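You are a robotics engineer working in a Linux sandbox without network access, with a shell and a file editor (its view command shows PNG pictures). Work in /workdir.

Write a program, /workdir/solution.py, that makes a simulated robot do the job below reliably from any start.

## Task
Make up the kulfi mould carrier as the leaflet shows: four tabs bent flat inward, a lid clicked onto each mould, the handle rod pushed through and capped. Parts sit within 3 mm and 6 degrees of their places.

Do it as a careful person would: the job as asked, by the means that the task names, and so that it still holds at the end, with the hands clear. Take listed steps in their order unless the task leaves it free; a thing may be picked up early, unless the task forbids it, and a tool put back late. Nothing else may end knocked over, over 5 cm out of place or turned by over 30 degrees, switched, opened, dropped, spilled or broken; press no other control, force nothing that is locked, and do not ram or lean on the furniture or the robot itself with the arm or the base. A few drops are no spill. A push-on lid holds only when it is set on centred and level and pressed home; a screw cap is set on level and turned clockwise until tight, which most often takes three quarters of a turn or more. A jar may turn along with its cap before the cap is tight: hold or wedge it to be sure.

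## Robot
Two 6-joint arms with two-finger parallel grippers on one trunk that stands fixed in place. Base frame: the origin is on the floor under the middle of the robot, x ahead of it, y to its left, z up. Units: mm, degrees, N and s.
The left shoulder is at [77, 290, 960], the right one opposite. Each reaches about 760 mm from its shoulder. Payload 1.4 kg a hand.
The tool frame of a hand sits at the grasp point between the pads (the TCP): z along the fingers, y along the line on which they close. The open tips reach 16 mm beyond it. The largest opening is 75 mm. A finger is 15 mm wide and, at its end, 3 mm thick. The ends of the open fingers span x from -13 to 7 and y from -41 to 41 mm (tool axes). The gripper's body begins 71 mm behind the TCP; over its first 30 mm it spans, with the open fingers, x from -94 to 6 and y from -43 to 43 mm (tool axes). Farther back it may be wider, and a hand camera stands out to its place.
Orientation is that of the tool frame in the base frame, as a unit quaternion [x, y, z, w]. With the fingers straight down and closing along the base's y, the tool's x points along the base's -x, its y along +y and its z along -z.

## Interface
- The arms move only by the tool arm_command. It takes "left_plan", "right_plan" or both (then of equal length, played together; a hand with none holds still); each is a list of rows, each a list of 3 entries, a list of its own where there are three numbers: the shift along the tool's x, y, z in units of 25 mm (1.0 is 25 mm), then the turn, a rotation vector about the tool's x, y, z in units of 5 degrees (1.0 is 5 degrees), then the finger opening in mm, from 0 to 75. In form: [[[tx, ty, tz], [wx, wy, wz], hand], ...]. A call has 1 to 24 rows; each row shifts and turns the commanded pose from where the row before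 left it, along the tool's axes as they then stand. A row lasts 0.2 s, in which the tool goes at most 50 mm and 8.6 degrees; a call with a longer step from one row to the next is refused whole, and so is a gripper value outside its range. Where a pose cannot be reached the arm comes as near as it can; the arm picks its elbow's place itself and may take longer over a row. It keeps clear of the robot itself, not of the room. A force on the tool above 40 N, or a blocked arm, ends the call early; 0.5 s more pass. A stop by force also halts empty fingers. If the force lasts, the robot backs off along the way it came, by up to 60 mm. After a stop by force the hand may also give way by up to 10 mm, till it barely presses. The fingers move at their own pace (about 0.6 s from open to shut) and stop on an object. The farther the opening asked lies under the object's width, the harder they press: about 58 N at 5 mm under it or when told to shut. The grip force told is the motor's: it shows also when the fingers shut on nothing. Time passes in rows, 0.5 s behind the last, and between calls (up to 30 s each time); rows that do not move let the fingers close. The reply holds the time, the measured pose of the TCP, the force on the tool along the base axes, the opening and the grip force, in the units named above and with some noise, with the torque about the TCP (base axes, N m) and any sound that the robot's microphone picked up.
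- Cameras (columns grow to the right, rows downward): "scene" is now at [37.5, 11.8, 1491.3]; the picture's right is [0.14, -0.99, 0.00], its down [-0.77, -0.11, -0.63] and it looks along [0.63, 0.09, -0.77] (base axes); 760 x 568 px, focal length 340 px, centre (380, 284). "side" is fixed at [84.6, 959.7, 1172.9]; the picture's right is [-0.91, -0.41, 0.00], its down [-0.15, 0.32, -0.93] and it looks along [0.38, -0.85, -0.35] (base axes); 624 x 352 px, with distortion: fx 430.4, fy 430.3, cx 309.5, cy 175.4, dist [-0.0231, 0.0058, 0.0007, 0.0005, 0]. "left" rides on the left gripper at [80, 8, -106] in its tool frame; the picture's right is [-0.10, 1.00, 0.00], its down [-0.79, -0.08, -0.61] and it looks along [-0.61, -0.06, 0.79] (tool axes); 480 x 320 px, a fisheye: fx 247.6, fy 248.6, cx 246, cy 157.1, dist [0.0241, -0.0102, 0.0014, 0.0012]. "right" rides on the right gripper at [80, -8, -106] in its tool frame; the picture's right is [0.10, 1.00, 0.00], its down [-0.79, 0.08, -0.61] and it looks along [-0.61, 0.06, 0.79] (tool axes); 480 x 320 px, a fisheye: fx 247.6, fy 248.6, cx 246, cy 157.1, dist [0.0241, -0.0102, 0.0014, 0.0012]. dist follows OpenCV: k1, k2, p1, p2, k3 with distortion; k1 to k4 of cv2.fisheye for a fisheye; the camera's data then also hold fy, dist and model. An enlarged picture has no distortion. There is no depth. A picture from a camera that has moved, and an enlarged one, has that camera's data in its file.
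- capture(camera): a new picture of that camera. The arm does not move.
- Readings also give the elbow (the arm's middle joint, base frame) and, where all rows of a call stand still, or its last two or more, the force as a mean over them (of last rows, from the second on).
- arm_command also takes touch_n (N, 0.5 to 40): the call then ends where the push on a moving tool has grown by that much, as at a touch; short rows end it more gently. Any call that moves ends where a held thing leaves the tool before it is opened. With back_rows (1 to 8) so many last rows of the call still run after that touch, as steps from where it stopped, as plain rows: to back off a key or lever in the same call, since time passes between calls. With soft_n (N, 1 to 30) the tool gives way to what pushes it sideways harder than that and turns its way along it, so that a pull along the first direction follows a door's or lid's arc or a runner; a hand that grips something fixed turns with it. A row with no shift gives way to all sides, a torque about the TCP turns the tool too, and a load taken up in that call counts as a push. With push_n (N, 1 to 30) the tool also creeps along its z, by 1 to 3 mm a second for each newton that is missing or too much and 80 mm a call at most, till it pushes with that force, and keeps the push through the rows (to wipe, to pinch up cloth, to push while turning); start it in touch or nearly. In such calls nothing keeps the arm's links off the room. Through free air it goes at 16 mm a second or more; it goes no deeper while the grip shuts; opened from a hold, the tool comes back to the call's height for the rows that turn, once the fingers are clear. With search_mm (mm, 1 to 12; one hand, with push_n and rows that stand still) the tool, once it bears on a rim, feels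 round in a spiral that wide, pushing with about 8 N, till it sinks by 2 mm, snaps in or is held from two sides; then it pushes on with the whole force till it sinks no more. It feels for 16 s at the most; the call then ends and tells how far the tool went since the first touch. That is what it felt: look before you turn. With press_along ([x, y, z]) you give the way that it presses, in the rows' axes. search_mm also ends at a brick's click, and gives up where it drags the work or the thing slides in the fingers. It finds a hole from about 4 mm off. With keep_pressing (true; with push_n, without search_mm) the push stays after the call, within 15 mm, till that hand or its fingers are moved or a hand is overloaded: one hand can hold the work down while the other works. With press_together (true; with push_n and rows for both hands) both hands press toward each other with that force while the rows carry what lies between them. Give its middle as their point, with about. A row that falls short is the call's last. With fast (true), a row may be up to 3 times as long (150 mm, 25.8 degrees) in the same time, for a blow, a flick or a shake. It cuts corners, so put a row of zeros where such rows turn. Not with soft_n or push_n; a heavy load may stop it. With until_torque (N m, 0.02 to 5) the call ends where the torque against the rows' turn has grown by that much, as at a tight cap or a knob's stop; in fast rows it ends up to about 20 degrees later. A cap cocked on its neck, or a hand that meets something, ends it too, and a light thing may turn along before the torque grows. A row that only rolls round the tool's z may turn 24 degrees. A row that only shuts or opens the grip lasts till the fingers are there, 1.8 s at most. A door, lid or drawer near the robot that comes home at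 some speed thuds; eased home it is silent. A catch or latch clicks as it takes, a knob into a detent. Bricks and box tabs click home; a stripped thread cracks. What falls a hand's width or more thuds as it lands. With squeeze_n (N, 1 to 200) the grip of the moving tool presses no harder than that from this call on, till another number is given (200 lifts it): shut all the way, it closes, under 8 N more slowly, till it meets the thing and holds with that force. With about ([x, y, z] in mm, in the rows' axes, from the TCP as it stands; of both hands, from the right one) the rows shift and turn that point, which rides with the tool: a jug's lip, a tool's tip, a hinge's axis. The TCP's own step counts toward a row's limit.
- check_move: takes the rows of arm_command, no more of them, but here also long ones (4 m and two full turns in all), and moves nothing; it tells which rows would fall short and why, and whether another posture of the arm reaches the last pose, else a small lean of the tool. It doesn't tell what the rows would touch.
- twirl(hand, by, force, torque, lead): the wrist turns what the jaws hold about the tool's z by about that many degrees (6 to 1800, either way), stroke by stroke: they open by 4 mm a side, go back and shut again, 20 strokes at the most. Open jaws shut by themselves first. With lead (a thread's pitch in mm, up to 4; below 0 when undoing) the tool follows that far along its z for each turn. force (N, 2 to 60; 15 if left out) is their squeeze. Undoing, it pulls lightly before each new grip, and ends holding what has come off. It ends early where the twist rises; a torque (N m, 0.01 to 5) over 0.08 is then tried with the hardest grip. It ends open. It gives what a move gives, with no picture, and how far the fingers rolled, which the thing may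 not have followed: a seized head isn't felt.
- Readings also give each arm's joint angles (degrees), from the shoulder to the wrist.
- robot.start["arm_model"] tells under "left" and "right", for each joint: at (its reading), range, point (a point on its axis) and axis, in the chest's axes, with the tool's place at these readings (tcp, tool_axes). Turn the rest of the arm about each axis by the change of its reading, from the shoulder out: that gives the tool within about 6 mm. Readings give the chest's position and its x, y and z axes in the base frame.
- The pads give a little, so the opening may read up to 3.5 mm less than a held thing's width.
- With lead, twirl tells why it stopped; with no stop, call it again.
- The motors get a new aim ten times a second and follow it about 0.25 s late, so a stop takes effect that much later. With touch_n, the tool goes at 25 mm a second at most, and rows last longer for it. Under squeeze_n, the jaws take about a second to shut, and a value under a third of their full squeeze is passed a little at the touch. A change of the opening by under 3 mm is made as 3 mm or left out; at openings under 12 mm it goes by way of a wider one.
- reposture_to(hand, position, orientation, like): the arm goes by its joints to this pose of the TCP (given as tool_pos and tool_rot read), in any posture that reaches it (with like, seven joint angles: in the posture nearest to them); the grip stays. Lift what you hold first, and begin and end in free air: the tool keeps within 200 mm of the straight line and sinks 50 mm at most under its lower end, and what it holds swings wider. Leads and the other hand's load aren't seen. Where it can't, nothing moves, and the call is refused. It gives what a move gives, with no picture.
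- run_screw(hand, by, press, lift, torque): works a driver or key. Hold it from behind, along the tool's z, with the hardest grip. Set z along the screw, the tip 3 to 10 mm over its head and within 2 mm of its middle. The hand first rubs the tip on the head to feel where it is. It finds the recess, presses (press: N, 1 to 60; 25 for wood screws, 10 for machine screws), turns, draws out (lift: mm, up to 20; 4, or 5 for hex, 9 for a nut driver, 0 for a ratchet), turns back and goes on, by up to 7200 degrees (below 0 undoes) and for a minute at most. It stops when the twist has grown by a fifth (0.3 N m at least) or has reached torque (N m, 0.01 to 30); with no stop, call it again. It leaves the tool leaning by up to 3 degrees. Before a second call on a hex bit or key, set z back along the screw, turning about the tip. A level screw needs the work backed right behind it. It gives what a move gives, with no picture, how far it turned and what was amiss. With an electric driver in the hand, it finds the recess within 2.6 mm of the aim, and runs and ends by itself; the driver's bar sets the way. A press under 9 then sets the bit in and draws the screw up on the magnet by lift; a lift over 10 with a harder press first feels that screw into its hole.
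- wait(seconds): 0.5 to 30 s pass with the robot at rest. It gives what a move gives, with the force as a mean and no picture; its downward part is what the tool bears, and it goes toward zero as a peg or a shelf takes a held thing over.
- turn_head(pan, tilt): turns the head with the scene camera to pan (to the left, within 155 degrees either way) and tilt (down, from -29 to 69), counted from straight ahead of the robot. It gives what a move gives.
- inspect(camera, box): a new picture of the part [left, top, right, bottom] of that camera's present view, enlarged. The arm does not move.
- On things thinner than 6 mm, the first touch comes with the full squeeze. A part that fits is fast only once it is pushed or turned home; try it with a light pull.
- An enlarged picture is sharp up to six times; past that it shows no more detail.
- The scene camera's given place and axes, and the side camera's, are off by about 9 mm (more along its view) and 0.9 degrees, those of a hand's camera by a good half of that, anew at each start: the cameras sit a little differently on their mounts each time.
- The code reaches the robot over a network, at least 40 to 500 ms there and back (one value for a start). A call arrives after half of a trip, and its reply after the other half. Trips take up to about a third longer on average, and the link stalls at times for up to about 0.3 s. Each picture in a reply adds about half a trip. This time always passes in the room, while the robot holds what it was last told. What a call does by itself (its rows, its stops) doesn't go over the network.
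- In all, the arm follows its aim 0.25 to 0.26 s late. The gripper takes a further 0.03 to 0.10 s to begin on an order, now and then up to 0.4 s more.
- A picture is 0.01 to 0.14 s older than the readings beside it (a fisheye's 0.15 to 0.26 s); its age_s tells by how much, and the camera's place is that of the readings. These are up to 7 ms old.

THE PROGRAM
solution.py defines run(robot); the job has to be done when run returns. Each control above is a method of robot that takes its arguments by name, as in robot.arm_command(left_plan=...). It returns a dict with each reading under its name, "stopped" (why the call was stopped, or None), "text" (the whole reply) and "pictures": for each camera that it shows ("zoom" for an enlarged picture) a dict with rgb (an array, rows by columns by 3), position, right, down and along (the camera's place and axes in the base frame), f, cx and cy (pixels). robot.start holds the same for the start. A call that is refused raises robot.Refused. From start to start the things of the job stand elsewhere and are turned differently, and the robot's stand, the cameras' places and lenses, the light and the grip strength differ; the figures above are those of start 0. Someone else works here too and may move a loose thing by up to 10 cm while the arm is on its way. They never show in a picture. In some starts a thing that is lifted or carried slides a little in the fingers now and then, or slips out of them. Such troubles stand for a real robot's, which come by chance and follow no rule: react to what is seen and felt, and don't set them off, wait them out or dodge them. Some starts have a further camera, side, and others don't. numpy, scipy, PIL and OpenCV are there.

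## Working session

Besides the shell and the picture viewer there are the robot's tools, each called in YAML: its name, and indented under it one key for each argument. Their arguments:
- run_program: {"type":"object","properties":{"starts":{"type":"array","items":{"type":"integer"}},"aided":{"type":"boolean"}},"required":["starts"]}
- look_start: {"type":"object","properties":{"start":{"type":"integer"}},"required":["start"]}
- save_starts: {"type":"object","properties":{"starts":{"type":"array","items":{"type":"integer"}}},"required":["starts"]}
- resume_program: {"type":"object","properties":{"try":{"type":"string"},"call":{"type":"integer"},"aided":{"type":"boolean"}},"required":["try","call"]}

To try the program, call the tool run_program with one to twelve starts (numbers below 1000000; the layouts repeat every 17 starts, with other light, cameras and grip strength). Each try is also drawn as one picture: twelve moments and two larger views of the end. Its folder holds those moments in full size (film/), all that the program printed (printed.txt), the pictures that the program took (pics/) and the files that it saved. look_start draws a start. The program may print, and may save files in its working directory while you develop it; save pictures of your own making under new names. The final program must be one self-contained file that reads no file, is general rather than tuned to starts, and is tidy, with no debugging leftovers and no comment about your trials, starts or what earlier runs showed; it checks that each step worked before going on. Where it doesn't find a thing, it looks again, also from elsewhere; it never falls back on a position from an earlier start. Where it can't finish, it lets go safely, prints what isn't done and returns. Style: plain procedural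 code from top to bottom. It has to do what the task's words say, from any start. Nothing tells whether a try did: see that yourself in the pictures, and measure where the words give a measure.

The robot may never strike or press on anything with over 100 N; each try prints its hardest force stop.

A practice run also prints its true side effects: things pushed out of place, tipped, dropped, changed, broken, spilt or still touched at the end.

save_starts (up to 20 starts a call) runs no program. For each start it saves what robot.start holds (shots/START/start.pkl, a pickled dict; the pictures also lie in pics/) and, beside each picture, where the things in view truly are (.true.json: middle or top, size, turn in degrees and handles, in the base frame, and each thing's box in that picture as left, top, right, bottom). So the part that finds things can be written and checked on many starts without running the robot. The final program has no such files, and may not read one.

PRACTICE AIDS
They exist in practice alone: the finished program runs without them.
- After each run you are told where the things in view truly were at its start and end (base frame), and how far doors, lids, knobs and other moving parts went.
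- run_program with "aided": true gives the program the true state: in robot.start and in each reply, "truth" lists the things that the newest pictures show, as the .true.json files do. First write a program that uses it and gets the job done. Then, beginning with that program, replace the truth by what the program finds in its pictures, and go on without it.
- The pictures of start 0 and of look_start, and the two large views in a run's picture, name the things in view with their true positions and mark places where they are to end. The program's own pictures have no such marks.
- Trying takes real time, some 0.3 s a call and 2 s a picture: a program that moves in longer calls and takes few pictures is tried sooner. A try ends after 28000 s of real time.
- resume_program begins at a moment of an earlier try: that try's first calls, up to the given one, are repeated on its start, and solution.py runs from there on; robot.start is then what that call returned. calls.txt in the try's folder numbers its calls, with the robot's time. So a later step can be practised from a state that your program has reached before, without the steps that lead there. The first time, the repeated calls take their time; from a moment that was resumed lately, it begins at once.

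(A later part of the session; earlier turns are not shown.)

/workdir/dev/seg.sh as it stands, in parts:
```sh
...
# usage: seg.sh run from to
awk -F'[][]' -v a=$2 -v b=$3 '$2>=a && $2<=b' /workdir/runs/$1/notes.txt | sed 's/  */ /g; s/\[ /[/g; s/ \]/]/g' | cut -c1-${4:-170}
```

run_program:
  starts: [166,183,120,121,122,128,129,130,135,126,131,125]

```text
start 166: the program ran to its end; ended at 1281 s after 655 calls; force stops 0; side effects: none; picture: runs/039_start166/film.png
truly, at the start (base frame, mm): carrier pan middle [495.0, 205.0, 786.0], turned -92.0 degrees; hole plate middle [549.0, 505.0, 824.0], turned 90.0 degrees; kulfi mould middle [376.0, 194.0, 803.0], turned -130.0 degrees; kulfi mould middle [669.0, -54.0, 803.0], turned 125.0 degrees; kulfi mould middle [600.0, 68.0, 803.0], turned 111.0 degrees; kulfi mould middle [381.0, 126.0, 803.0], turned 162.0 degrees; kulfi mould middle [591.0, -226.0, 803.0], turned 101.0 degrees; kulfi mould middle [673.0, -224.0, 803.0], turned -95.0 degrees; handle rod middle [416.0, 464.0, 780.0], turned 180.0 degrees; mould lid middle [416.0, -121.0, 766.0], turned -5.0 degrees; mould lid middle [465.0, -208.0, 766.0], turned -7.0 degrees; mould lid middle [404.0, 2.0, 766.0], turned 172.0 degrees; mould lid middle [360.0, 298.0, 766.0], turned 94.0 degrees; mould lid middle [711.0, 81.0, 766.0], turned 168.0 degrees; mould lid middle [390.0, -220.0, 766.0], turned -64.0 degrees; rod cap middle [352.0, 522.0, 768.0], turned -102.0 degrees
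truly, at the end (base frame, mm): carrier pan middle [398.0, 107.0, 786.0], turned -90.0 degrees; hole plate middle [398.0, 106.0, 858.0], turned 91.0 degrees; kulfi mould middle [430.0, 166.0, 805.0], turned -137.0 degrees; kulfi mould middle [366.0, 50.0, 806.0], turned 136.0 degrees; kulfi mould middle [431.0, 48.0, 805.0], turned 81.0 degrees; kulfi mould middle [366.0, 165.0, 805.0], turned 156.0 degrees; kulfi mould middle [431.0, 108.0, 805.0], turned 142.0 degrees; kulfi mould middle [364.0, 106.0, 805.0], turned -43.0 degrees; handle rod middle [398.0, 107.0, 894.0], turned 1.0 degrees; mould lid middle [431.0, 108.0, 845.0], turned 2.0 degrees; mould lid middle [366.0, 165.0, 845.0], turned 38.0 degrees; mould lid middle [431.0, 48.0, 845.0], turned 165.0 degrees; mould lid middle [430.0, 166.0, 845.0], turned 52.0 degrees; mould lid middle [366.0, 50.0, 845.0], turned 117.0 degrees; mould lid middle [364.0, 106.0, 845.0], turned -22.0 degrees; rod cap middle [399.0, -14.0, 894.0], turned -179.0 degrees
The carrier is made up.

start 183: the program ran to its end; ended at 1177 s after 664 calls; force stops 0; side effects: none; picture: runs/039_start183/film.png
truly, at the start (base frame, mm): carrier pan middle [495.0, 205.0, 786.0], turned -92.0 degrees; hole plate middle [549.0, 505.0, 824.0], turned 90.0 degrees; kulfi mould middle [376.0, 194.0, 803.0], turned -130.0 degrees; kulfi mould middle [669.0, -54.0, 803.0], turned 125.0 degrees; kulfi mould middle [600.0, 68.0, 803.0], turned 111.0 degrees; kulfi mould middle [381.0, 126.0, 803.0], turned 162.0 degrees; kulfi mould middle [591.0, -226.0, 803.0], turned 101.0 degrees; kulfi mould middle [673.0, -224.0, 803.0], turned -95.0 degrees; handle rod middle [416.0, 464.0, 780.0], turned 180.0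 degrees; mould lid middle [416.0, -121.0, 766.0], turned -5.0 degrees; mould lid middle [465.0, -208.0, 766.0], turned -7.0 degrees; mould lid middle [404.0, 2.0, 766.0], turned 172.0 degrees; mould lid middle [360.0, 298.0, 766.0], turned 94.0 degrees; mould lid middle [711.0, 81.0, 766.0], turned 168.0 degrees; mould lid middle [390.0, -220.0, 766.0], turned -64.0 degrees; rod cap middle [352.0, 522.0, 768.0], turned -102.0 degrees
truly, at the end (base frame, mm): carrier pan middle [397.0, 81.0, 786.0], turned -91.0 degrees; hole plate middle [397.0, 81.0, 858.0], turned 90.0 degrees; kulfi mould middle [430.0, 139.0, 805.0], turned -140.0 degrees; kulfi mould middle [364.0, 24.0, 805.0], turned 144.0 degrees; kulfi mould middle [429.0, 21.0, 805.0], turned 81.0 degrees; kulfi mould middle [366.0, 140.0, 805.0], turned 155.0 degrees; kulfi mould middle [430.0, 80.0, 805.0], turned 140.0 degrees; kulfi mould middle [366.0, 82.0, 805.0], turned -39.0 degrees; handle rod middle [398.0, 82.0, 894.0], turned 180.0 degrees; mould lid middle [430.0, 139.0, 845.0], turned 13.0 degrees; mould lid middle [430.0, 80.0, 845.0], turned 35.0 degrees; mould lid middle [366.0, 140.0, 845.0], turned 129.0 degrees; mould lid middle [366.0, 82.0, 845.0], turned 25.0 degrees; mould lid middle [364.0, 24.0, 845.0], turned 125.0 degrees; mould lid middle [429.0, 21.0, 845.0], turned -23.0 degrees; rod cap middle [397.0, -39.0, 894.0], turned 180.0 degrees
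Taking stock, because the lid is not where it was.
The carrier is made up.

start 120: the program ran to its end; ended at 1218 s after 669 calls; force stops 0; side effects: none; picture: runs/039_start120/film.png
truly, at the start (base frame, mm): carrier pan middle [464.0, 198.0, 786.0], turned -89.0 degrees; hole plate middle [488.0, 478.0, 824.0], turned -90.0 degrees; kulfi mould middle [532.0, 49.0, 803.0], turned 37.0 degrees; kulfi mould middle [526.0, -250.0, 803.0], turned -93.0 degrees; kulfi mould middle [641.0, 4.0, 803.0], turned -44.0 degrees; kulfi mould middle [344.0, 194.0, 803.0], turned 102.0 degrees; kulfi mould middle [634.0, -71.0, 803.0], turned 95.0 degrees; kulfi mould middle [603.0, -223.0, 803.0], turned -42.0 degrees; handle rod middle [343.0, 455.0, 780.0], turned -169.0 degrees; mould lid middle [332.0, -222.0, 766.0], turned -81.0 degrees; mould lid middle [332.0, -58.0, 766.0], turned -108.0 degrees; mould lid middle [343.0, -139.0, 766.0], turned 139.0 degrees; mould lid middle [339.0, 66.0, 766.0], turned 94.0 degrees; mould lid middle [422.0, 42.0, 766.0], turned -73.0 degrees; mould lid middle [421.0, -162.0, 766.0], turned 167.0 degrees; rod cap middle [450.0, 332.0, 768.0], turned 33.0 degrees
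truly, at the end (base frame, mm): carrier pan middle [390.0, 169.0, 786.0], turned -90.0 degrees; hole plate middle [390.0, 168.0, 858.0], turned -90.0 degrees; kulfi mould middle [358.0, 227.0, 805.0], turned 54.0 degrees; kulfi mould middle [357.0, 108.0, 805.0], turned -14.0 degrees; kulfi mould middle [424.0, 112.0, 805.0], turned -30.0 degrees; kulfi mould middle [424.0, 227.0, 806.0], turned 84.0 degrees; kulfi mould middle [357.0, 168.0, 805.0], turned 120.0 degrees; kulfi mould middle [424.0, 170.0, 806.0], turned -2.0 degrees; handle rod middle [390.0, 170.0, 894.0], turned 180.0 degrees; mould lid middle [424.0, 169.0, 845.0], turned 22.0 degrees; mould lid middle [424.0, 227.0, 845.0], turned -115.0 degrees; mould lid middle [358.0, 227.0, 845.0], turned -120.0 degrees; mould lid middle [357.0, 168.0, 845.0], turned 100.0 degrees; mould lid middle [357.0, 108.0, 845.0], turned -30.0 degrees; mould lid middle [424.0, 111.0, 845.0], turned 159.0 degrees; rod cap middle [390.0, 48.0, 894.0], turned 0.0 degrees
Taking stock, because a lid does not go onto its mould.
Taking stock, because the lid is not where it was.
The carrier is made up.

start 121: the program ran to its end; ended at 993 s after 582 calls; force stops 0; side effects: none; picture: runs/039_start121/film.png
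truly, at the start (base frame, mm): carrier pan middle [471.0, 180.0, 786.0], turned 14.0 degrees; hole plate middle [549.0, 458.0, 819.0], turned 92.0 degrees; kulfi mould middle [485.0, -185.0, 803.0], turned -106.0 degrees; kulfi mould middle [672.0, -184.0, 803.0], turned 81.0 degrees; kulfi mould middle [692.0, 63.0, 803.0], turned 163.0 degrees; kulfi mould middle [578.0, -197.0, 803.0], turned -16.0 degrees; kulfi mould middle [691.0, -9.0, 803.0], turned -145.0 degrees; kulfi mould middle [553.0, -87.0, 809.0], turned -90.0 degrees; handle rod middle [414.0, 539.0, 780.0], turned 178.0 degrees; mould lid middle [461.0, 306.0, 766.0], turned -91.0 degrees; mould lid middle [481.0, -28.0, 766.0], turned -6.0 degrees; mould lid middle [348.0, -23.0, 766.0], turned -126.0 degrees; mould lid middle [376.0, 51.0, 766.0], turned -10.0 degrees; mould lid middle [387.0, -185.0, 766.0], turned -59.0 degrees; mould lid middle [399.0, -102.0, 766.0], turned -87.0 degrees; rod cap middle [480.0, 538.0, 768.0], turned 12.0 degrees
truly, at the end (base frame, mm): carrier pan middle [397.0, 138.0, 786.0], turned 90.0 degrees; hole plate middle [396.0, 137.0, 858.0], turned 90.0 degrees; kulfi mould middle [364.0, 197.0, 806.0], turned -52.0 degrees; kulfi mould middle [429.0, 139.0, 805.0], turned 135.0 degrees; kulfi mould middle [429.0, 78.0, 805.0], turned -178.0 degrees; kulfi mould middle [363.0, 80.0, 805.0], turned 60.0 degrees; kulfi mould middle [362.0, 139.0, 806.0], turned -115.0 degrees; kulfi mould middle [429.0, 196.0, 806.0], turned -60.0 degrees; handle rod middle [397.0, 139.0, 894.0], turned -180.0 degrees; mould lid middle [429.0, 139.0, 845.0], turned -133.0 degrees; mould lid middle [363.0, 80.0, 845.0], turned 48.0 degrees; mould lid middle [364.0, 196.0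, 845.0], turned -120.0 degrees; mould lid middle [429.0, 196.0, 845.0], turned 6.0 degrees; mould lid middle [429.0, 78.0, 845.0], turned -28.0 degrees; mould lid middle [363.0, 138.0, 845.0], turned -82.0 degrees; rod cap middle [397.0, 17.0, 894.0], turned 0.0 degrees
The carrier is made up.

start 122: the program ran to its end; ended at 1069 s after 615 calls; force stops 0; side effects: none; picture: runs/039_start122/film.png
truly, at the start (base frame, mm): carrier pan middle [526.0, 191.0, 786.0], turned -100.0 degrees; hole plate middle [561.0, 518.0, 822.0], turned 88.0 degrees; kulfi mould middle [533.0, 44.0, 803.0], turned -174.0 degrees; kulfi mould middle [685.0, -182.0, 803.0], turned 99.0 degrees; kulfi mould middle [495.0, -239.0, 803.0], turned 176.0 degrees; kulfi mould middle [373.0, 147.0, 803.0], turned -30.0 degrees; kulfi mould middle [604.0, 41.0, 803.0], turned 103.0 degrees; kulfi mould middle [694.0, -98.0, 803.0], turned -20.0 degrees; handle rod middle [432.0, 458.0, 780.0], turned 174.0 degrees; mould lid middle [390.0, 66.0, 766.0], turned -105.0 degrees; mould lid middle [379.0, -86.0, 766.0], turned -84.0 degrees; mould lid middle [384.0, -183.0, 766.0], turned -68.0 degrees; mould lid middle [392.0, -13.0, 766.0], turned -86.0 degrees; mould lid middle [467.0, -77.0, 766.0], turned -104.0 degrees; mould lid middle [473.0, -167.0, 766.0], turned -97.0 degrees; rod cap middle [356.0, 529.0, 768.0], turned -49.0 degrees
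truly, at the end (base frame, mm): carrier pan middle [400.0, 143.0, 786.0], turned -91.0 degrees; hole plate middle [401.0, 144.0, 858.0], turned 89.0 degrees; kulfi mould middle [436.0, 199.0, 806.0], turned 167.0 degrees; kulfi mould middle [432.0, 84.0, 806.0], turned 82.0 degrees; kulfi mould middle [369.0, 142.0, 806.0], turned -132.0 degrees; kulfi mould middle [434.0, 141.0, 806.0], turned -50.0 degrees; kulfi mould middle [369.0, 202.0, 805.0], turned 110.0 degrees; kulfi mould middle [367.0, 85.0, 805.0], turned -4.0 degrees; handle rod middle [402.0, 145.0, 894.0], turned 179.0 degrees; mould lid middle [433.0, 84.0, 845.0], turned -87.0 degrees; mould lid middle [435.0, 199.0, 845.0], turned -79.0 degrees; mould lid middle [434.0, 142.0, 845.0], turned -51.0 degrees; mould lid middle [367.0, 85.0, 845.0], turned -106.0 degrees; mould lid middle [369.0, 202.0, 845.0], turned -75.0 degrees; mould lid middle [369.0, 143.0, 845.0], turned -68.0 degrees; rod cap middle [401.0, 24.0, 894.0], turned -1.0 degrees
The carrier is made up.

start 128: the program ran to its end; ended at 1338 s after 690 calls; force stops 0; side effects: none; picture: runs/039_start128/film.png
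truly, at the start (base frame, mm): carrier pan middle [530.0, 240.0, 786.0], turned -89.0 degrees; hole plate middle [534.0, 596.0, 821.0], turned -89.0 degrees; kulfi mould middle [412.0, 136.0, 803.0], turned -11.0 degrees; kulfi mould middle [600.0, 88.0, 803.0], turned -101.0 degrees; kulfi mould middle [627.0, -161.0, 803.0], turned 89.0 degrees; kulfi mould middle [474.0, -103.0, 803.0], turned 95.0 degrees; kulfi mould middle [693.0, 88.0, 803.0], turned 24.0 degrees; kulfi mould middle [687.0, -28.0, 803.0], turned 132.0 degrees; handle rod middle [416.0, 495.0, 780.0], turned 171.0 degrees; mould lid middle [353.0, 66.0, 766.0], turned 92.0 degrees; mould lid middle [465.0, 55.0, 766.0], turned 0.0 degrees; mould lid middle [366.0, -12.0, 766.0], turned -112.0 degrees; mould lid middle [427.0, -219.0, 766.0], turned 145.0 degrees; mould lid middle [442.0, -39.0, 766.0], turned 171.0 degrees; mould lid middle [558.0, -169.0, 766.0], turned -159.0 degrees; rod cap middle [433.0, 273.0, 768.0], turned 55.0 degrees
truly, at the end (base frame, mm): carrier pan middle [400.0, 115.0, 786.0], turned -90.0 degrees; hole plate middle [400.0, 114.0, 858.0], turned -90.0 degrees; kulfi mould middle [433.0, 172.0, 805.0], turned -5.0 degrees; kulfi mould middle [432.0, 55.0, 806.0], turned -134.0 degrees; kulfi mould middle [433.0, 112.0, 805.0], turned 119.0 degrees; kulfi mould middle [366.0, 172.0, 805.0], turned 124.0 degrees; kulfi mould middle [365.0, 56.0, 805.0], turned 46.0 degrees; kulfi mould middle [366.0, 113.0, 806.0], turned 161.0 degrees; handle rod middle [401.0, 115.0, 894.0], turned 179.0 degrees; mould lid middle [433.0, 172.0, 845.0], turned 87.0 degrees; mould lid middle [432.0, 55.0, 845.0], turned -1.0 degrees; mould lid middle [366.0, 113.0, 845.0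], turned -110.0 degrees; mould lid middle [366.0, 172.0, 845.0], turned -174.0 degrees; mould lid middle [365.0, 56.0, 845.0], turned 128.0 degrees; mould lid middle [433.0, 112.0, 845.0], turned -129.0 degrees; rod cap middle [400.0, -6.0, 894.0], turned -1.0 degrees
The carrier is made up.

start 129: the program ran to its end; ended at 1109 s after 679 calls; force stops 0; side effects: none; picture: runs/039_start129/film.png
truly, at the start (base frame, mm): carrier pan middle [515.0, 200.0, 786.0], turned -90.0 degrees; hole plate middle [534.0, 464.0, 824.0], turned -81.0 degrees; kulfi mould middle [387.0, 135.0, 803.0], turned 118.0 degrees; kulfi mould middle [473.0, -193.0, 803.0], turned 151.0 degrees; kulfi mould middle [468.0, 9.0, 803.0], turned -106.0 degrees; kulfi mould middle [688.0, -68.0, 803.0], turned -4.0 degrees; kulfi mould middle [596.0, -226.0, 803.0], turned 64.0 degrees; kulfi mould middle [681.0, 26.0, 803.0], turned 35.0 degrees; handle rod middle [414.0, 507.0, 780.0], turned -179.0 degrees; mould lid middle [383.0, 53.0, 766.0], turned -97.0 degrees; mould lid middle [380.0, -124.0, 766.0], turned 82.0 degrees; mould lid middle [400.0, -205.0, 766.0], turned 116.0 degrees; mould lid middle [576.0, 59.0, 766.0], turned 92.0 degrees; mould lid middle [693.0, -149.0, 766.0], turned 82.0 degrees; mould lid middle [461.0, -103.0, 766.0], turned -139.0 degrees; rod cap middle [359.0, 373.0, 768.0], turned -179.0 degrees
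truly, at the end (base frame, mm): carrier pan middle [399.0, 101.0, 786.0], turned -89.0 degrees; hole plate middle [398.0, 101.0, 858.0], turned -89.0 degrees; kulfi mould middle [428.0, 160.0, 805.0], turned 126.0 degrees; kulfi mould middle [429.0, 100.0, 806.0], turned -177.0 degrees; kulfi mould middle [363.0, 157.0, 805.0], turned -87.0 degrees; kulfi mould middle [365.0, 101.0, 805.0], turned 26.0 degrees; kulfi mould middle [430.0, 43.0, 805.0], turned 108.0 degrees; kulfi mould middle [365.0, 43.0, 805.0], turned 58.0 degrees; handle rod middle [397.0, 103.0, 894.0], turned -179.0 degrees; mould lid middle [363.0, 157.0, 845.0], turned -90.0 degrees; mould lid middle [428.0, 160.0, 845.0], turned 104.0 degrees; mould lid middle [430.0, 43.0, 845.0], turned 148.0 degrees; mould lid middle [365.0, 101.0, 845.0], turned 100.0 degrees; mould lid middle [365.0, 43.0, 845.0], turned 124.0 degrees; mould lid middle [429.0, 100.0, 845.0], turned -121.0 degrees; rod cap middle [400.0, -19.0, 894.0], turned -179.0 degrees
The carrier is made up.

start 130: the program ran to its end; ended at 1424 s after 843 calls; force stops 0; side effects: none; picture: runs/039_start130/film.png
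truly, at the start (base frame, mm): carrier pan middle [533.0, 183.0, 786.0], turned 85.0 degrees; hole plate middle [561.0, 440.0, 824.0], turned -90.0 degrees; kulfi mould middle [694.0, -108.0, 803.0], turned 26.0 degrees; kulfi mould middle [477.0, -136.0, 803.0], turned 64.0 degrees; kulfi mould middle [639.0, -295.0, 803.0], turned -152.0 degrees; kulfi mould middle [488.0, 20.0, 803.0], turned 137.0 degrees; kulfi mould middle [686.0, -218.0, 803.0], turned 58.0 degrees; kulfi mould middle [550.0, -267.0, 803.0], turned 108.0 degrees; handle rod middle [444.0, 437.0, 780.0], turned -173.0 degrees; mould lid middle [403.0, 163.0, 766.0], turned -174.0 degrees; mould lid middle [405.0, 85.0, 766.0], turned -42.0 degrees; mould lid middle [362.0, -229.0, 766.0], turned -31.0 degrees; mould lid middle [403.0, -33.0, 766.0], turned -121.0 degrees; mould lid middle [463.0, -235.0, 766.0], turned 56.0 degrees; mould lid middle [384.0, -146.0, 766.0], turned 11.0 degrees; rod cap middle [410.0, 258.0, 768.0], turned -117.0 degrees
truly, at the end (base frame, mm): carrier pan middle [404.0, 95.0, 786.0], turned 92.0 degrees; hole plate middle [405.0, 96.0, 858.0], turned -88.0 degrees; kulfi mould middle [371.0, 94.0, 806.0], turned 69.0 degrees; kulfi mould middle [369.0, 152.0, 806.0], turned 98.0 degrees; kulfi mould middle [373.0, 37.0, 805.0], turned -108.0 degrees; kulfi mould middle [437.0, 98.0, 805.0], turned 146.0 degrees; kulfi mould middle [440.0, 40.0, 805.0], turned 42.0 degrees; kulfi mould middle [435.0, 156.0, 805.0], turned 151.0 degrees; handle rod middle [405.0, 98.0, 894.0], turned -179.0 degrees; mould lid middle [435.0, 156.0, 845.0], turned 171.0 degrees; mould lid middle [373.0, 37.0, 845.0], turned -81.0 degrees; mould lid middle [369.0, 153.0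, 845.0], turned 12.0 degrees; mould lid middle [371.0, 94.0, 845.0], turned -104.0 degrees; mould lid middle [440.0, 40.0, 845.0], turned 90.0 degrees; mould lid middle [437.0, 98.0, 845.0], turned 34.0 degrees; rod cap middle [408.0, -24.0, 894.0], turned 1.0 degrees
Taking stock, because a lid does not go onto its mould.
Taking stock, because a lid does not go onto its mould.
Taking stock, because the left arm was stopped: out of reach.
The carrier is made up.

start 135: the program ran to its end; ended at 1045 s after 561 calls; force stops 0; side effects: none; picture: runs/039_start135/film.png
truly, at the start (base frame, mm): carrier pan middle [537.0, 57.0, 786.0], turned -90.0 degrees; hole plate middle [555.0, 330.0, 824.0], turned -90.0 degrees; kulfi mould middle [689.0, -279.0, 803.0], turned -143.0 degrees; kulfi mould middle [494.0, -386.0, 803.0], turned -154.0 degrees; kulfi mould middle [472.0, -108.0, 803.0], turned -180.0 degrees; kulfi mould middle [564.0, -93.0, 803.0], turned 146.0 degrees; kulfi mould middle [695.0, -138.0, 803.0], turned -88.0 degrees; kulfi mould middle [398.0, -411.0, 803.0], turned 24.0 degrees; handle rod middle [438.0, 363.0, 780.0], turned 171.0 degrees; mould lid middle [388.0, -138.0, 766.0], turned 177.0 degrees; mould lid middle [386.0, -218.0, 766.0], turned -71.0 degrees; mould lid middle [392.0, -329.0, 766.0], turned -86.0 degrees; mould lid middle [401.0, 56.0, 766.0], turned -146.0 degrees; mould lid middle [481.0, -220.0, 766.0], turned -91.0 degrees; mould lid middle [479.0, -286.0, 766.0], turned -9.0 degrees; rod cap middle [362.0, 337.0, 768.0], turned 128.0 degrees
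truly, at the end (base frame, mm): carrier pan middle [392.0, 92.0, 786.0], turned -92.0 degrees; hole plate middle [393.0, 91.0, 858.0], turned -92.0 degrees; kulfi mould middle [361.0, 92.0, 805.0], turned -89.0 degrees; kulfi mould middle [361.0, 151.0, 805.0], turned -88.0 degrees; kulfi mould middle [429.0, 149.0, 805.0], turned -151.0 degrees; kulfi mould middle [427.0, 91.0, 805.0], turned 163.0 degrees; kulfi mould middle [357.0, 34.0, 806.0], turned -61.0 degrees; kulfi mould middle [423.0, 33.0, 805.0], turned 102.0 degrees; handle rod middle [394.0, 92.0, 894.0], turned -2.0 degrees; mould lid middle [427.0, 91.0, 845.0], turned -178.0 degrees; mould lid middle [423.0, 33.0, 845.0], turned -42.0 degrees; mould lid middle [357.0, 34.0, 845.0], turned -9.0 degrees; mould lid middle [429.0, 149.0, 845.0], turned -162.0 degrees; mould lid middle [361.0, 92.0, 845.0], turned -50.0 degrees; mould lid middle [361.0, 151.0, 845.0], turned 42.0 degrees; rod cap middle [390.0, -30.0, 894.0], turned -2.0 degrees
The carrier is made up.

start 126: the program ran to its end; ended at 1092 s after 590 calls; force stops 0; side effects: none; picture: runs/039_start126/film.png
truly, at the start (base frame, mm): carrier pan middle [508.0, 155.0, 786.0], turned -80.0 degrees; hole plate middle [566.0, 542.0, 819.0], turned 88.0 degrees; kulfi mould middle [691.0, -129.0, 803.0], turned 16.0 degrees; kulfi mould middle [495.0, -205.0, 803.0], turned 102.0 degrees; kulfi mould middle [666.0, -215.0, 803.0], turned -168.0 degrees; kulfi mould middle [634.0, 0.0, 803.0], turned -51.0 degrees; kulfi mould middle [616.0, -288.0, 803.0], turned 74.0 degrees; kulfi mould middle [617.0, -124.0, 809.0], turned -99.0 degrees; handle rod middle [439.0, 469.0, 780.0], turned -176.0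 degrees; mould lid middle [370.0, -31.0, 766.0], turned -5.0 degrees; mould lid middle [391.0, -122.0, 766.0], turned -123.0 degrees; mould lid middle [423.0, -246.0, 766.0], turned 72.0 degrees; mould lid middle [457.0, -20.0, 766.0], turned 51.0 degrees; mould lid middle [376.0, 73.0, 766.0], turned -51.0 degrees; mould lid middle [527.0, -287.0, 766.0], turned 39.0 degrees; rod cap middle [564.0, 327.0, 768.0], turned -40.0 degrees
truly, at the end (base frame, mm): carrier pan middle [414.0, 144.0, 786.0], turned -90.0 degrees; hole plate middle [414.0, 144.0, 858.0], turned 91.0 degrees; kulfi mould middle [382.0, 85.0, 805.0], turned 45.0 degrees; kulfi mould middle [447.0, 202.0, 805.0], turned 141.0 degrees; kulfi mould middle [380.0, 201.0, 805.0], turned -125.0 degrees; kulfi mould middle [381.0, 145.0, 805.0], turned -21.0 degrees; kulfi mould middle [447.0, 88.0, 805.0], turned 164.0 degrees; kulfi mould middle [446.0, 145.0, 805.0], turned -81.0 degrees; handle rod middle [414.0, 146.0, 894.0], turned -179.0 degrees; mould lid middle [447.0, 202.0, 845.0], turned -10.0 degrees; mould lid middle [446.0, 145.0, 845.0], turned -116.0 degrees; mould lid middle [380.0, 201.0, 845.0], turned 115.0 degrees; mould lid middle [381.0, 145.0, 845.0], turned 70.0 degrees; mould lid middle [447.0, 88.0, 845.0], turned -47.0 degrees; mould lid middle [382.0, 85.0, 845.0], turned 79.0 degrees; rod cap middle [416.0, 24.0, 894.0], turned 1.0 degrees
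The carrier is made up.

start 131: the program ran to its end; ended at 1248 s after 715 calls; force stops 0; side effects: none; picture: runs/039_start131/film.png
truly, at the start (base frame, mm): carrier pan middle [535.0, 235.0, 786.0], turned 100.0 degrees; hole plate middle [538.0, 511.0, 819.0], turned 83.0 degrees; kulfi mould middle [692.0, -101.0, 803.0], turned -124.0 degrees; kulfi mould middle [506.0, -272.0, 803.0], turned -91.0 degrees; kulfi mould middle [686.0, -225.0, 803.0], turned -168.0 degrees; kulfi mould middle [404.0, 118.0, 803.0], turned 113.0 degrees; kulfi mould middle [553.0, -188.0, 809.0], turned -174.0 degrees; kulfi mould middle [406.0, -314.0, 803.0], turned -141.0 degrees; handle rod middle [392.0, 436.0, 780.0], turned -169.0 degrees; mould lid middle [354.0, 33.0, 766.0], turned -135.0 degrees; mould lid middle [446.0, -101.0, 766.0], turned -118.0 degrees; mould lid middle [402.0, -218.0, 766.0], turned -69.0 degrees; mould lid middle [464.0, 33.0, 766.0], turned -175.0 degrees; mould lid middle [572.0, 24.0, 766.0], turned -81.0 degrees; mould lid middle [479.0, -174.0, 766.0], turned -96.0 degrees; rod cap middle [381.0, 180.0, 768.0], turned -54.0 degrees
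truly, at the end (base frame, mm): carrier pan middle [396.0, 75.0, 786.0], turned 88.0 degrees; hole plate middle [395.0, 75.0, 858.0], turned 89.0 degrees; kulfi mould middle [361.0, 19.0, 805.0], turned -95.0 degrees; kulfi mould middle [430.0, 74.0, 805.0], turned -50.0 degrees; kulfi mould middle [427.0, 14.0, 805.0], turned -175.0 degrees; kulfi mould middle [431.0, 133.0, 805.0], turned 117.0 degrees; kulfi mould middle [364.0, 135.0, 805.0], turned -134.0 degrees; kulfi mould middle [363.0, 77.0, 805.0], turned -90.0 degrees; handle rod middle [396.0, 76.0, 894.0], turned 179.0 degrees; mould lid middle [431.0, 133.0, 845.0], turned -132.0 degrees; mould lid middle [430.0, 74.0, 845.0], turned -98.0 degrees; mould lid middle [364.0, 135.0, 845.0], turned -27.0 degrees; mould lid middle [427.0, 14.0, 845.0], turned -159.0 degrees; mould lid middle [361.0, 19.0, 845.0], turned -74.0 degrees; mould lid middle [363.0, 77.0, 845.0], turned -55.0 degrees; rod cap middle [394.0, -46.0, 894.0], turned -1.0 degrees
Taking stock, because the rod's tip is not to be seen at the ear.
The carrier is made up.

start 125: the program ran to its end; ended at 1153 s after 602 calls; force stops 0; side effects: none; picture: runs/039_start125/film.png
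truly, at the start (base frame, mm): carrier pan middle [479.0, 187.0, 786.0], turned 174.0 degrees; hole plate middle [569.0, 512.0, 820.0], turned 92.0 degrees; kulfi mould middle [694.0, -48.0, 803.0], turned -132.0 degrees; kulfi mould middle [685.0, -208.0, 803.0], turned 1.0 degrees; kulfi mould middle [681.0, -147.0, 803.0], turned 5.0 degrees; kulfi mould middle [520.0, 48.0, 803.0], turned 85.0 degrees; kulfi mould middle [389.0, -279.0, 803.0], turned 115.0 degrees; kulfi mould middle [646.0, -267.0, 803.0], turned -98.0 degrees; handle rod middle [432.0, 429.0, 780.0], turned 161.0 degrees; mould lid middle [380.0, 3.0, 766.0], turned 81.0 degrees; mould lid middle [379.0, -150.0, 766.0], turned -72.0 degrees; mould lid middle [461.0, -276.0, 766.0], turned -17.0 degrees; mould lid middle [451.0, -16.0, 766.0], turned 169.0 degrees; mould lid middle [454.0, -112.0, 766.0], turned -97.0 degrees; mould lid middle [472.0, -203.0, 766.0], turned 177.0 degrees; rod cap middle [463.0, 38.0, 768.0], turned 178.0 degrees
truly, at the end (base frame, mm): carrier pan middle [425.0, 160.0, 786.0], turned -91.0 degrees; hole plate middle [426.0, 159.0, 858.0], turned 89.0 degrees; kulfi mould middle [457.0, 103.0, 806.0], turned -114.0 degrees; kulfi mould middle [394.0, 161.0, 806.0], turned 49.0 degrees; kulfi mould middle [391.0, 102.0, 805.0], turned 20.0 degrees; kulfi mould middle [459.0, 160.0, 806.0], turned 90.0 degrees; kulfi mould middle [393.0, 219.0, 805.0], turned 166.0 degrees; kulfi mould middle [460.0, 219.0, 806.0], turned -52.0 degrees; handle rod middle [427.0, 161.0, 894.0], turned 179.0 degrees; mould lid middle [393.0, 219.0, 845.0], turned 99.0 degrees; mould lid middle [459.0, 160.0, 845.0], turned -56.0 degrees; mould lid middle [391.0, 102.0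, 845.0], turned 49.0 degrees; mould lid middle [460.0, 218.0, 845.0], turned 162.0 degrees; mould lid middle [457.0, 102.0, 845.0], turned -89.0 degrees; mould lid middle [394.0, 161.0, 845.0], turned -142.0 degrees; rod cap middle [425.0, 39.0, 894.0], turned 179.0 degrees
Taking stock, because the lid is not where it was.
The carrier is made up.
```

```bash
cd /workdir/dev
for s in 120 130; do echo == $s; grep -B24 "TROUBLE a lid does not" ../runs/039_start$s/notes.txt | sed 's/  */ /g; s/\[ /[/g; s/ \]/]/g' | cut -c1-150 | head -27; done; for s in 166 183 120 121 122 128 129 130 135 126 131 125; do echo -n "$s: $(grep -c '\] poke' ../runs/039_start$s/notes.txt) pokes, $(grep -c 'felt round' ../runs/039_start$s/notes.txt) felt; "; done
```

```text
== 120
[399] look l 0.77/173 [0.51 -0.52 -0.01 0.03 -0.07 -0.11] | plate 0.91/112 [0.55 0.03 0.14 0.01 -0.01 -0.3]
[406] bear in [0.52 -0.32 -0.16]
[407] pulse 1
[408] TEXT heard: snap
[408] lid pressed True [-0.39 1.14 -0.58 0.36 0.21 0.04]
[411] TAKE right lid [430. -156. 760.] tilt 30 merit 6.3 [367. 175. 838.]
[415] look r 0.91/187 [0.8 -0.95 0.89 0.06 -0.09 -0.18] | lid 0.56/54 [0.1 0.04 -0. -0. -0. -0.]
[415] glare 0.91 [0.22 0.17 0.]
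[421] load lid 0.70 [0.02 0.38 -0.14 0.03 -0.54 0.]
[421] look r 0.49/142 [-0.24 -0.94 -2.38 -0.36 0.14 -0.06] | plate 0.91/107 [0.7 0.01 0.11 0.01 0. -0.11]
[428] bear in [-1.66 -3.4 -7.87]
[430] felt round [-2.27 -3.24 -5.46]
[432] load lid 0.60 [1.57 -0.18 0.31 0.44 6.85 -0.14]
[432] look r 0.67/135 [0.4 -0.4 -1.33 -0.15 -0.04 -0.06] | plate 0.89/97 [-1.57 1.27 0.11 0.01 0. 0.25]
[437] bear in [-3.57 -3.85 -10.22]
[439] felt round [-4.02 -3.67 -8.46]
[441] load lid 0.55 [-0.18 -0.13 -0.95 0.24 1.63 -0.02]
[441] look r 0.69/121 [0.83 -0.32 -0.95 -0.1 -0.05 -0.12] | plate 0.88/89 [-2.74 0.15 0.09 0.01 0. 0.43]
[446] bear in [-2.65 -1.83 -9.27]
[448] felt round [-1.99 -1.7 -9.25]
[450] load lid 0.60 [-0.12 0.08 -0.65 0.15 1.83 -0.01]
[450] look r 0.63/111 [0.29 -0.16 -0.81 -0.12 0.02 -0.05] | plate 0.84/89 [-0.75 -0.51 0.04 0. -0. 0.02]
[458] bear in [-6.12 -1.12 -6.91]
[460] felt round [-5.64 -1. -7.1]
[461] TROUBLE a lid does not go onto its mould ['wrapped', 'press_lids', 'press_lid']
== 130
[432] look l 0.88/152 [-0.05 0.76 -0.94 0.34 -0.05 -0.01] | plate 0.92/148 [-0.4 -0.14 0.07 -0.04 0.01 -0.02]
[438] bear in [-0.08 1.43 0.11]
[439] pulse 1
[440] TEXT heard: snap
[440] lid pressed True [-0.17 0.5 -1.35 0.1 -0.21 0.26]
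[443] TAKE left lid [361. 421. 760.] tilt 10 merit 7.0 [364. 154. 839.]
[446] look l 0.83/103 [0.33 -1.94 1.01 -0.27 -0.08 -0.09] | lid 0.61/54 [-0.15 1.29 -0. -0. 0. 0.]
[446] glare 0.63 [-0.12 1.24 -0.]
[453] load lid 0.85 [0.96 0.33 0.05 -0.24 -1.23 -0.01]
[453] look l 0.71/21 [-0.04 -0.03 0.09 0.02 -0.03 -0.02] | plate 0.80/115 [-0.33 -0.88 -0. -0.01 0. 0.18]
[461] bear in [0.38 1.82 -8.04]
[463] felt round [0.04 0.96 -8.01]
[465] load lid 0.96 [0.59 0.12 -0.79 -0.15 -1.12 -0.01]
[465] look l 0.80/5 [0.35 0.19 -0.23 0.11 -0.1 0.03] | plate 0.83/113 [0.17 0.16 0.03 -0.02 0.01 -0.43]
[471] bear in [0.22 4.66 -6.78]
[473] felt round [-0.83 0.8 -7.08]
[475] load lid 0.91 [0.32 0.07 -0.38 -0.11 -0.39 -0.]
[475] look l 0.00/0 [0.15 0.28 -0.05 0.2 -0.07 0.] | plate 0.90/113 [-0.88 0.72 -0.01 -0.03 0.01 0.15]
[482] bear in [-2.09 4.07 -7.21]
[484] felt round [-1.7 2.81 -7.05]
[486] load lid 0.91 [0.33 -0.03 -0.28 -0.15 -0.53 -0.]
[486] look l 0.75/4 [0.31 0.28 0.15 0.16 -0.09 0.03] | plate 0.88/104 [1.19 -0.21 -0.02 -0.03 0.01 -0.23]
[492] bear in [-0.51 3.98 -6.97]
[494] felt round [-1.23 4.55 -7.05]
[495] TROUBLE a lid does not go onto its mould ['wrapped', 'press_lids', 'press_lid']
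--
[598] load lid 0.91 [0.42 0.49 1.04 0.1 -1.13 0.]
166: 4 pokes, 2 felt; 183: 4 pokes, 1 felt; 120: 4 pokes, 4 felt; 121: 4 pokes, 0 felt; 122: 5 pokes, 1 felt; 128: 5 pokes, 2 felt; 129: 4 pokes, 1 felt; 130: 4 pokes, 12 felt; 135: 4 pokes, 1 felt; 126: 4 pokes, 0 felt; 131: 4 pokes, 3 felt; 125: 4 pokes, 4 felt; 
```

```bash
cd /workdir; ls; ls dev; wc -l dev/*.py | tail -1
```

```text
dev
pics
runs
shots
solution.py
start0
a.png
arm.py
armerr.pkl
b.png
ba.py
base.py
base_old.py
brief.sh
build.sh
c.png
clean.py
d1.txt
d2.txt
devrun.py
dims.pkl
dry.py
e.py
e_k.py
e_settle.py
edit.py
exp.py
exp2.py
exp3.py
exp4.py
exp5.py
exp6.py
exp7.py
exp8.py
fail10.pkl
fail13.pkl
fail14.pkl
fail15.pkl
fail16.pkl
fail2.pkl
fail4.pkl
fail6.pkl
final.py
fit0.py
head.py
job.py
kin0.py
last.py
layouts.py
lib.py
load.py
logw.py
main.py
mont.py
old
ov.py
plan.py
replay.py
rows.py
see.py
seg.sh
shape.py
steps.py
steps_log.py
survey.py
t1.py
t10.py
t11.py
t12.py
t13.py
t14.py
t15.py
t16.py
t17.py
t18.py
t19.py
t2.py
t20.py
t21.py
t22.py
t23.py
t24.py
t25.py
t26.py
t27.py
t28.py
t29.py
t3.py
t30.py
t31.py
t32.py
t33.py
t34.py
t35.py
t36.py
t37.py
t38.py
t39.py
t4.py
t40.py
t41.py
t42.py
t43.py
t44.py
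t45.py
t46.py
t47.py
t48.py
t49.py
t5.py
t50.py
t51.py
t52.py
t53.py
t54.py
t55.py
t56.py
t57.py
t58.py
t59.py
t6.py
t60.py
t61.py
t62.py
t63.py
t64.py
t65.py
t66.py
t67.py
t68.py
t69.py
t7.py
t70.py
t71.py
t72.py
t73.py
t74.py
t8.py
t9.py
t9b.py
texts.py
truecam.pkl
v1.py
world.pkl
  7383 total
```

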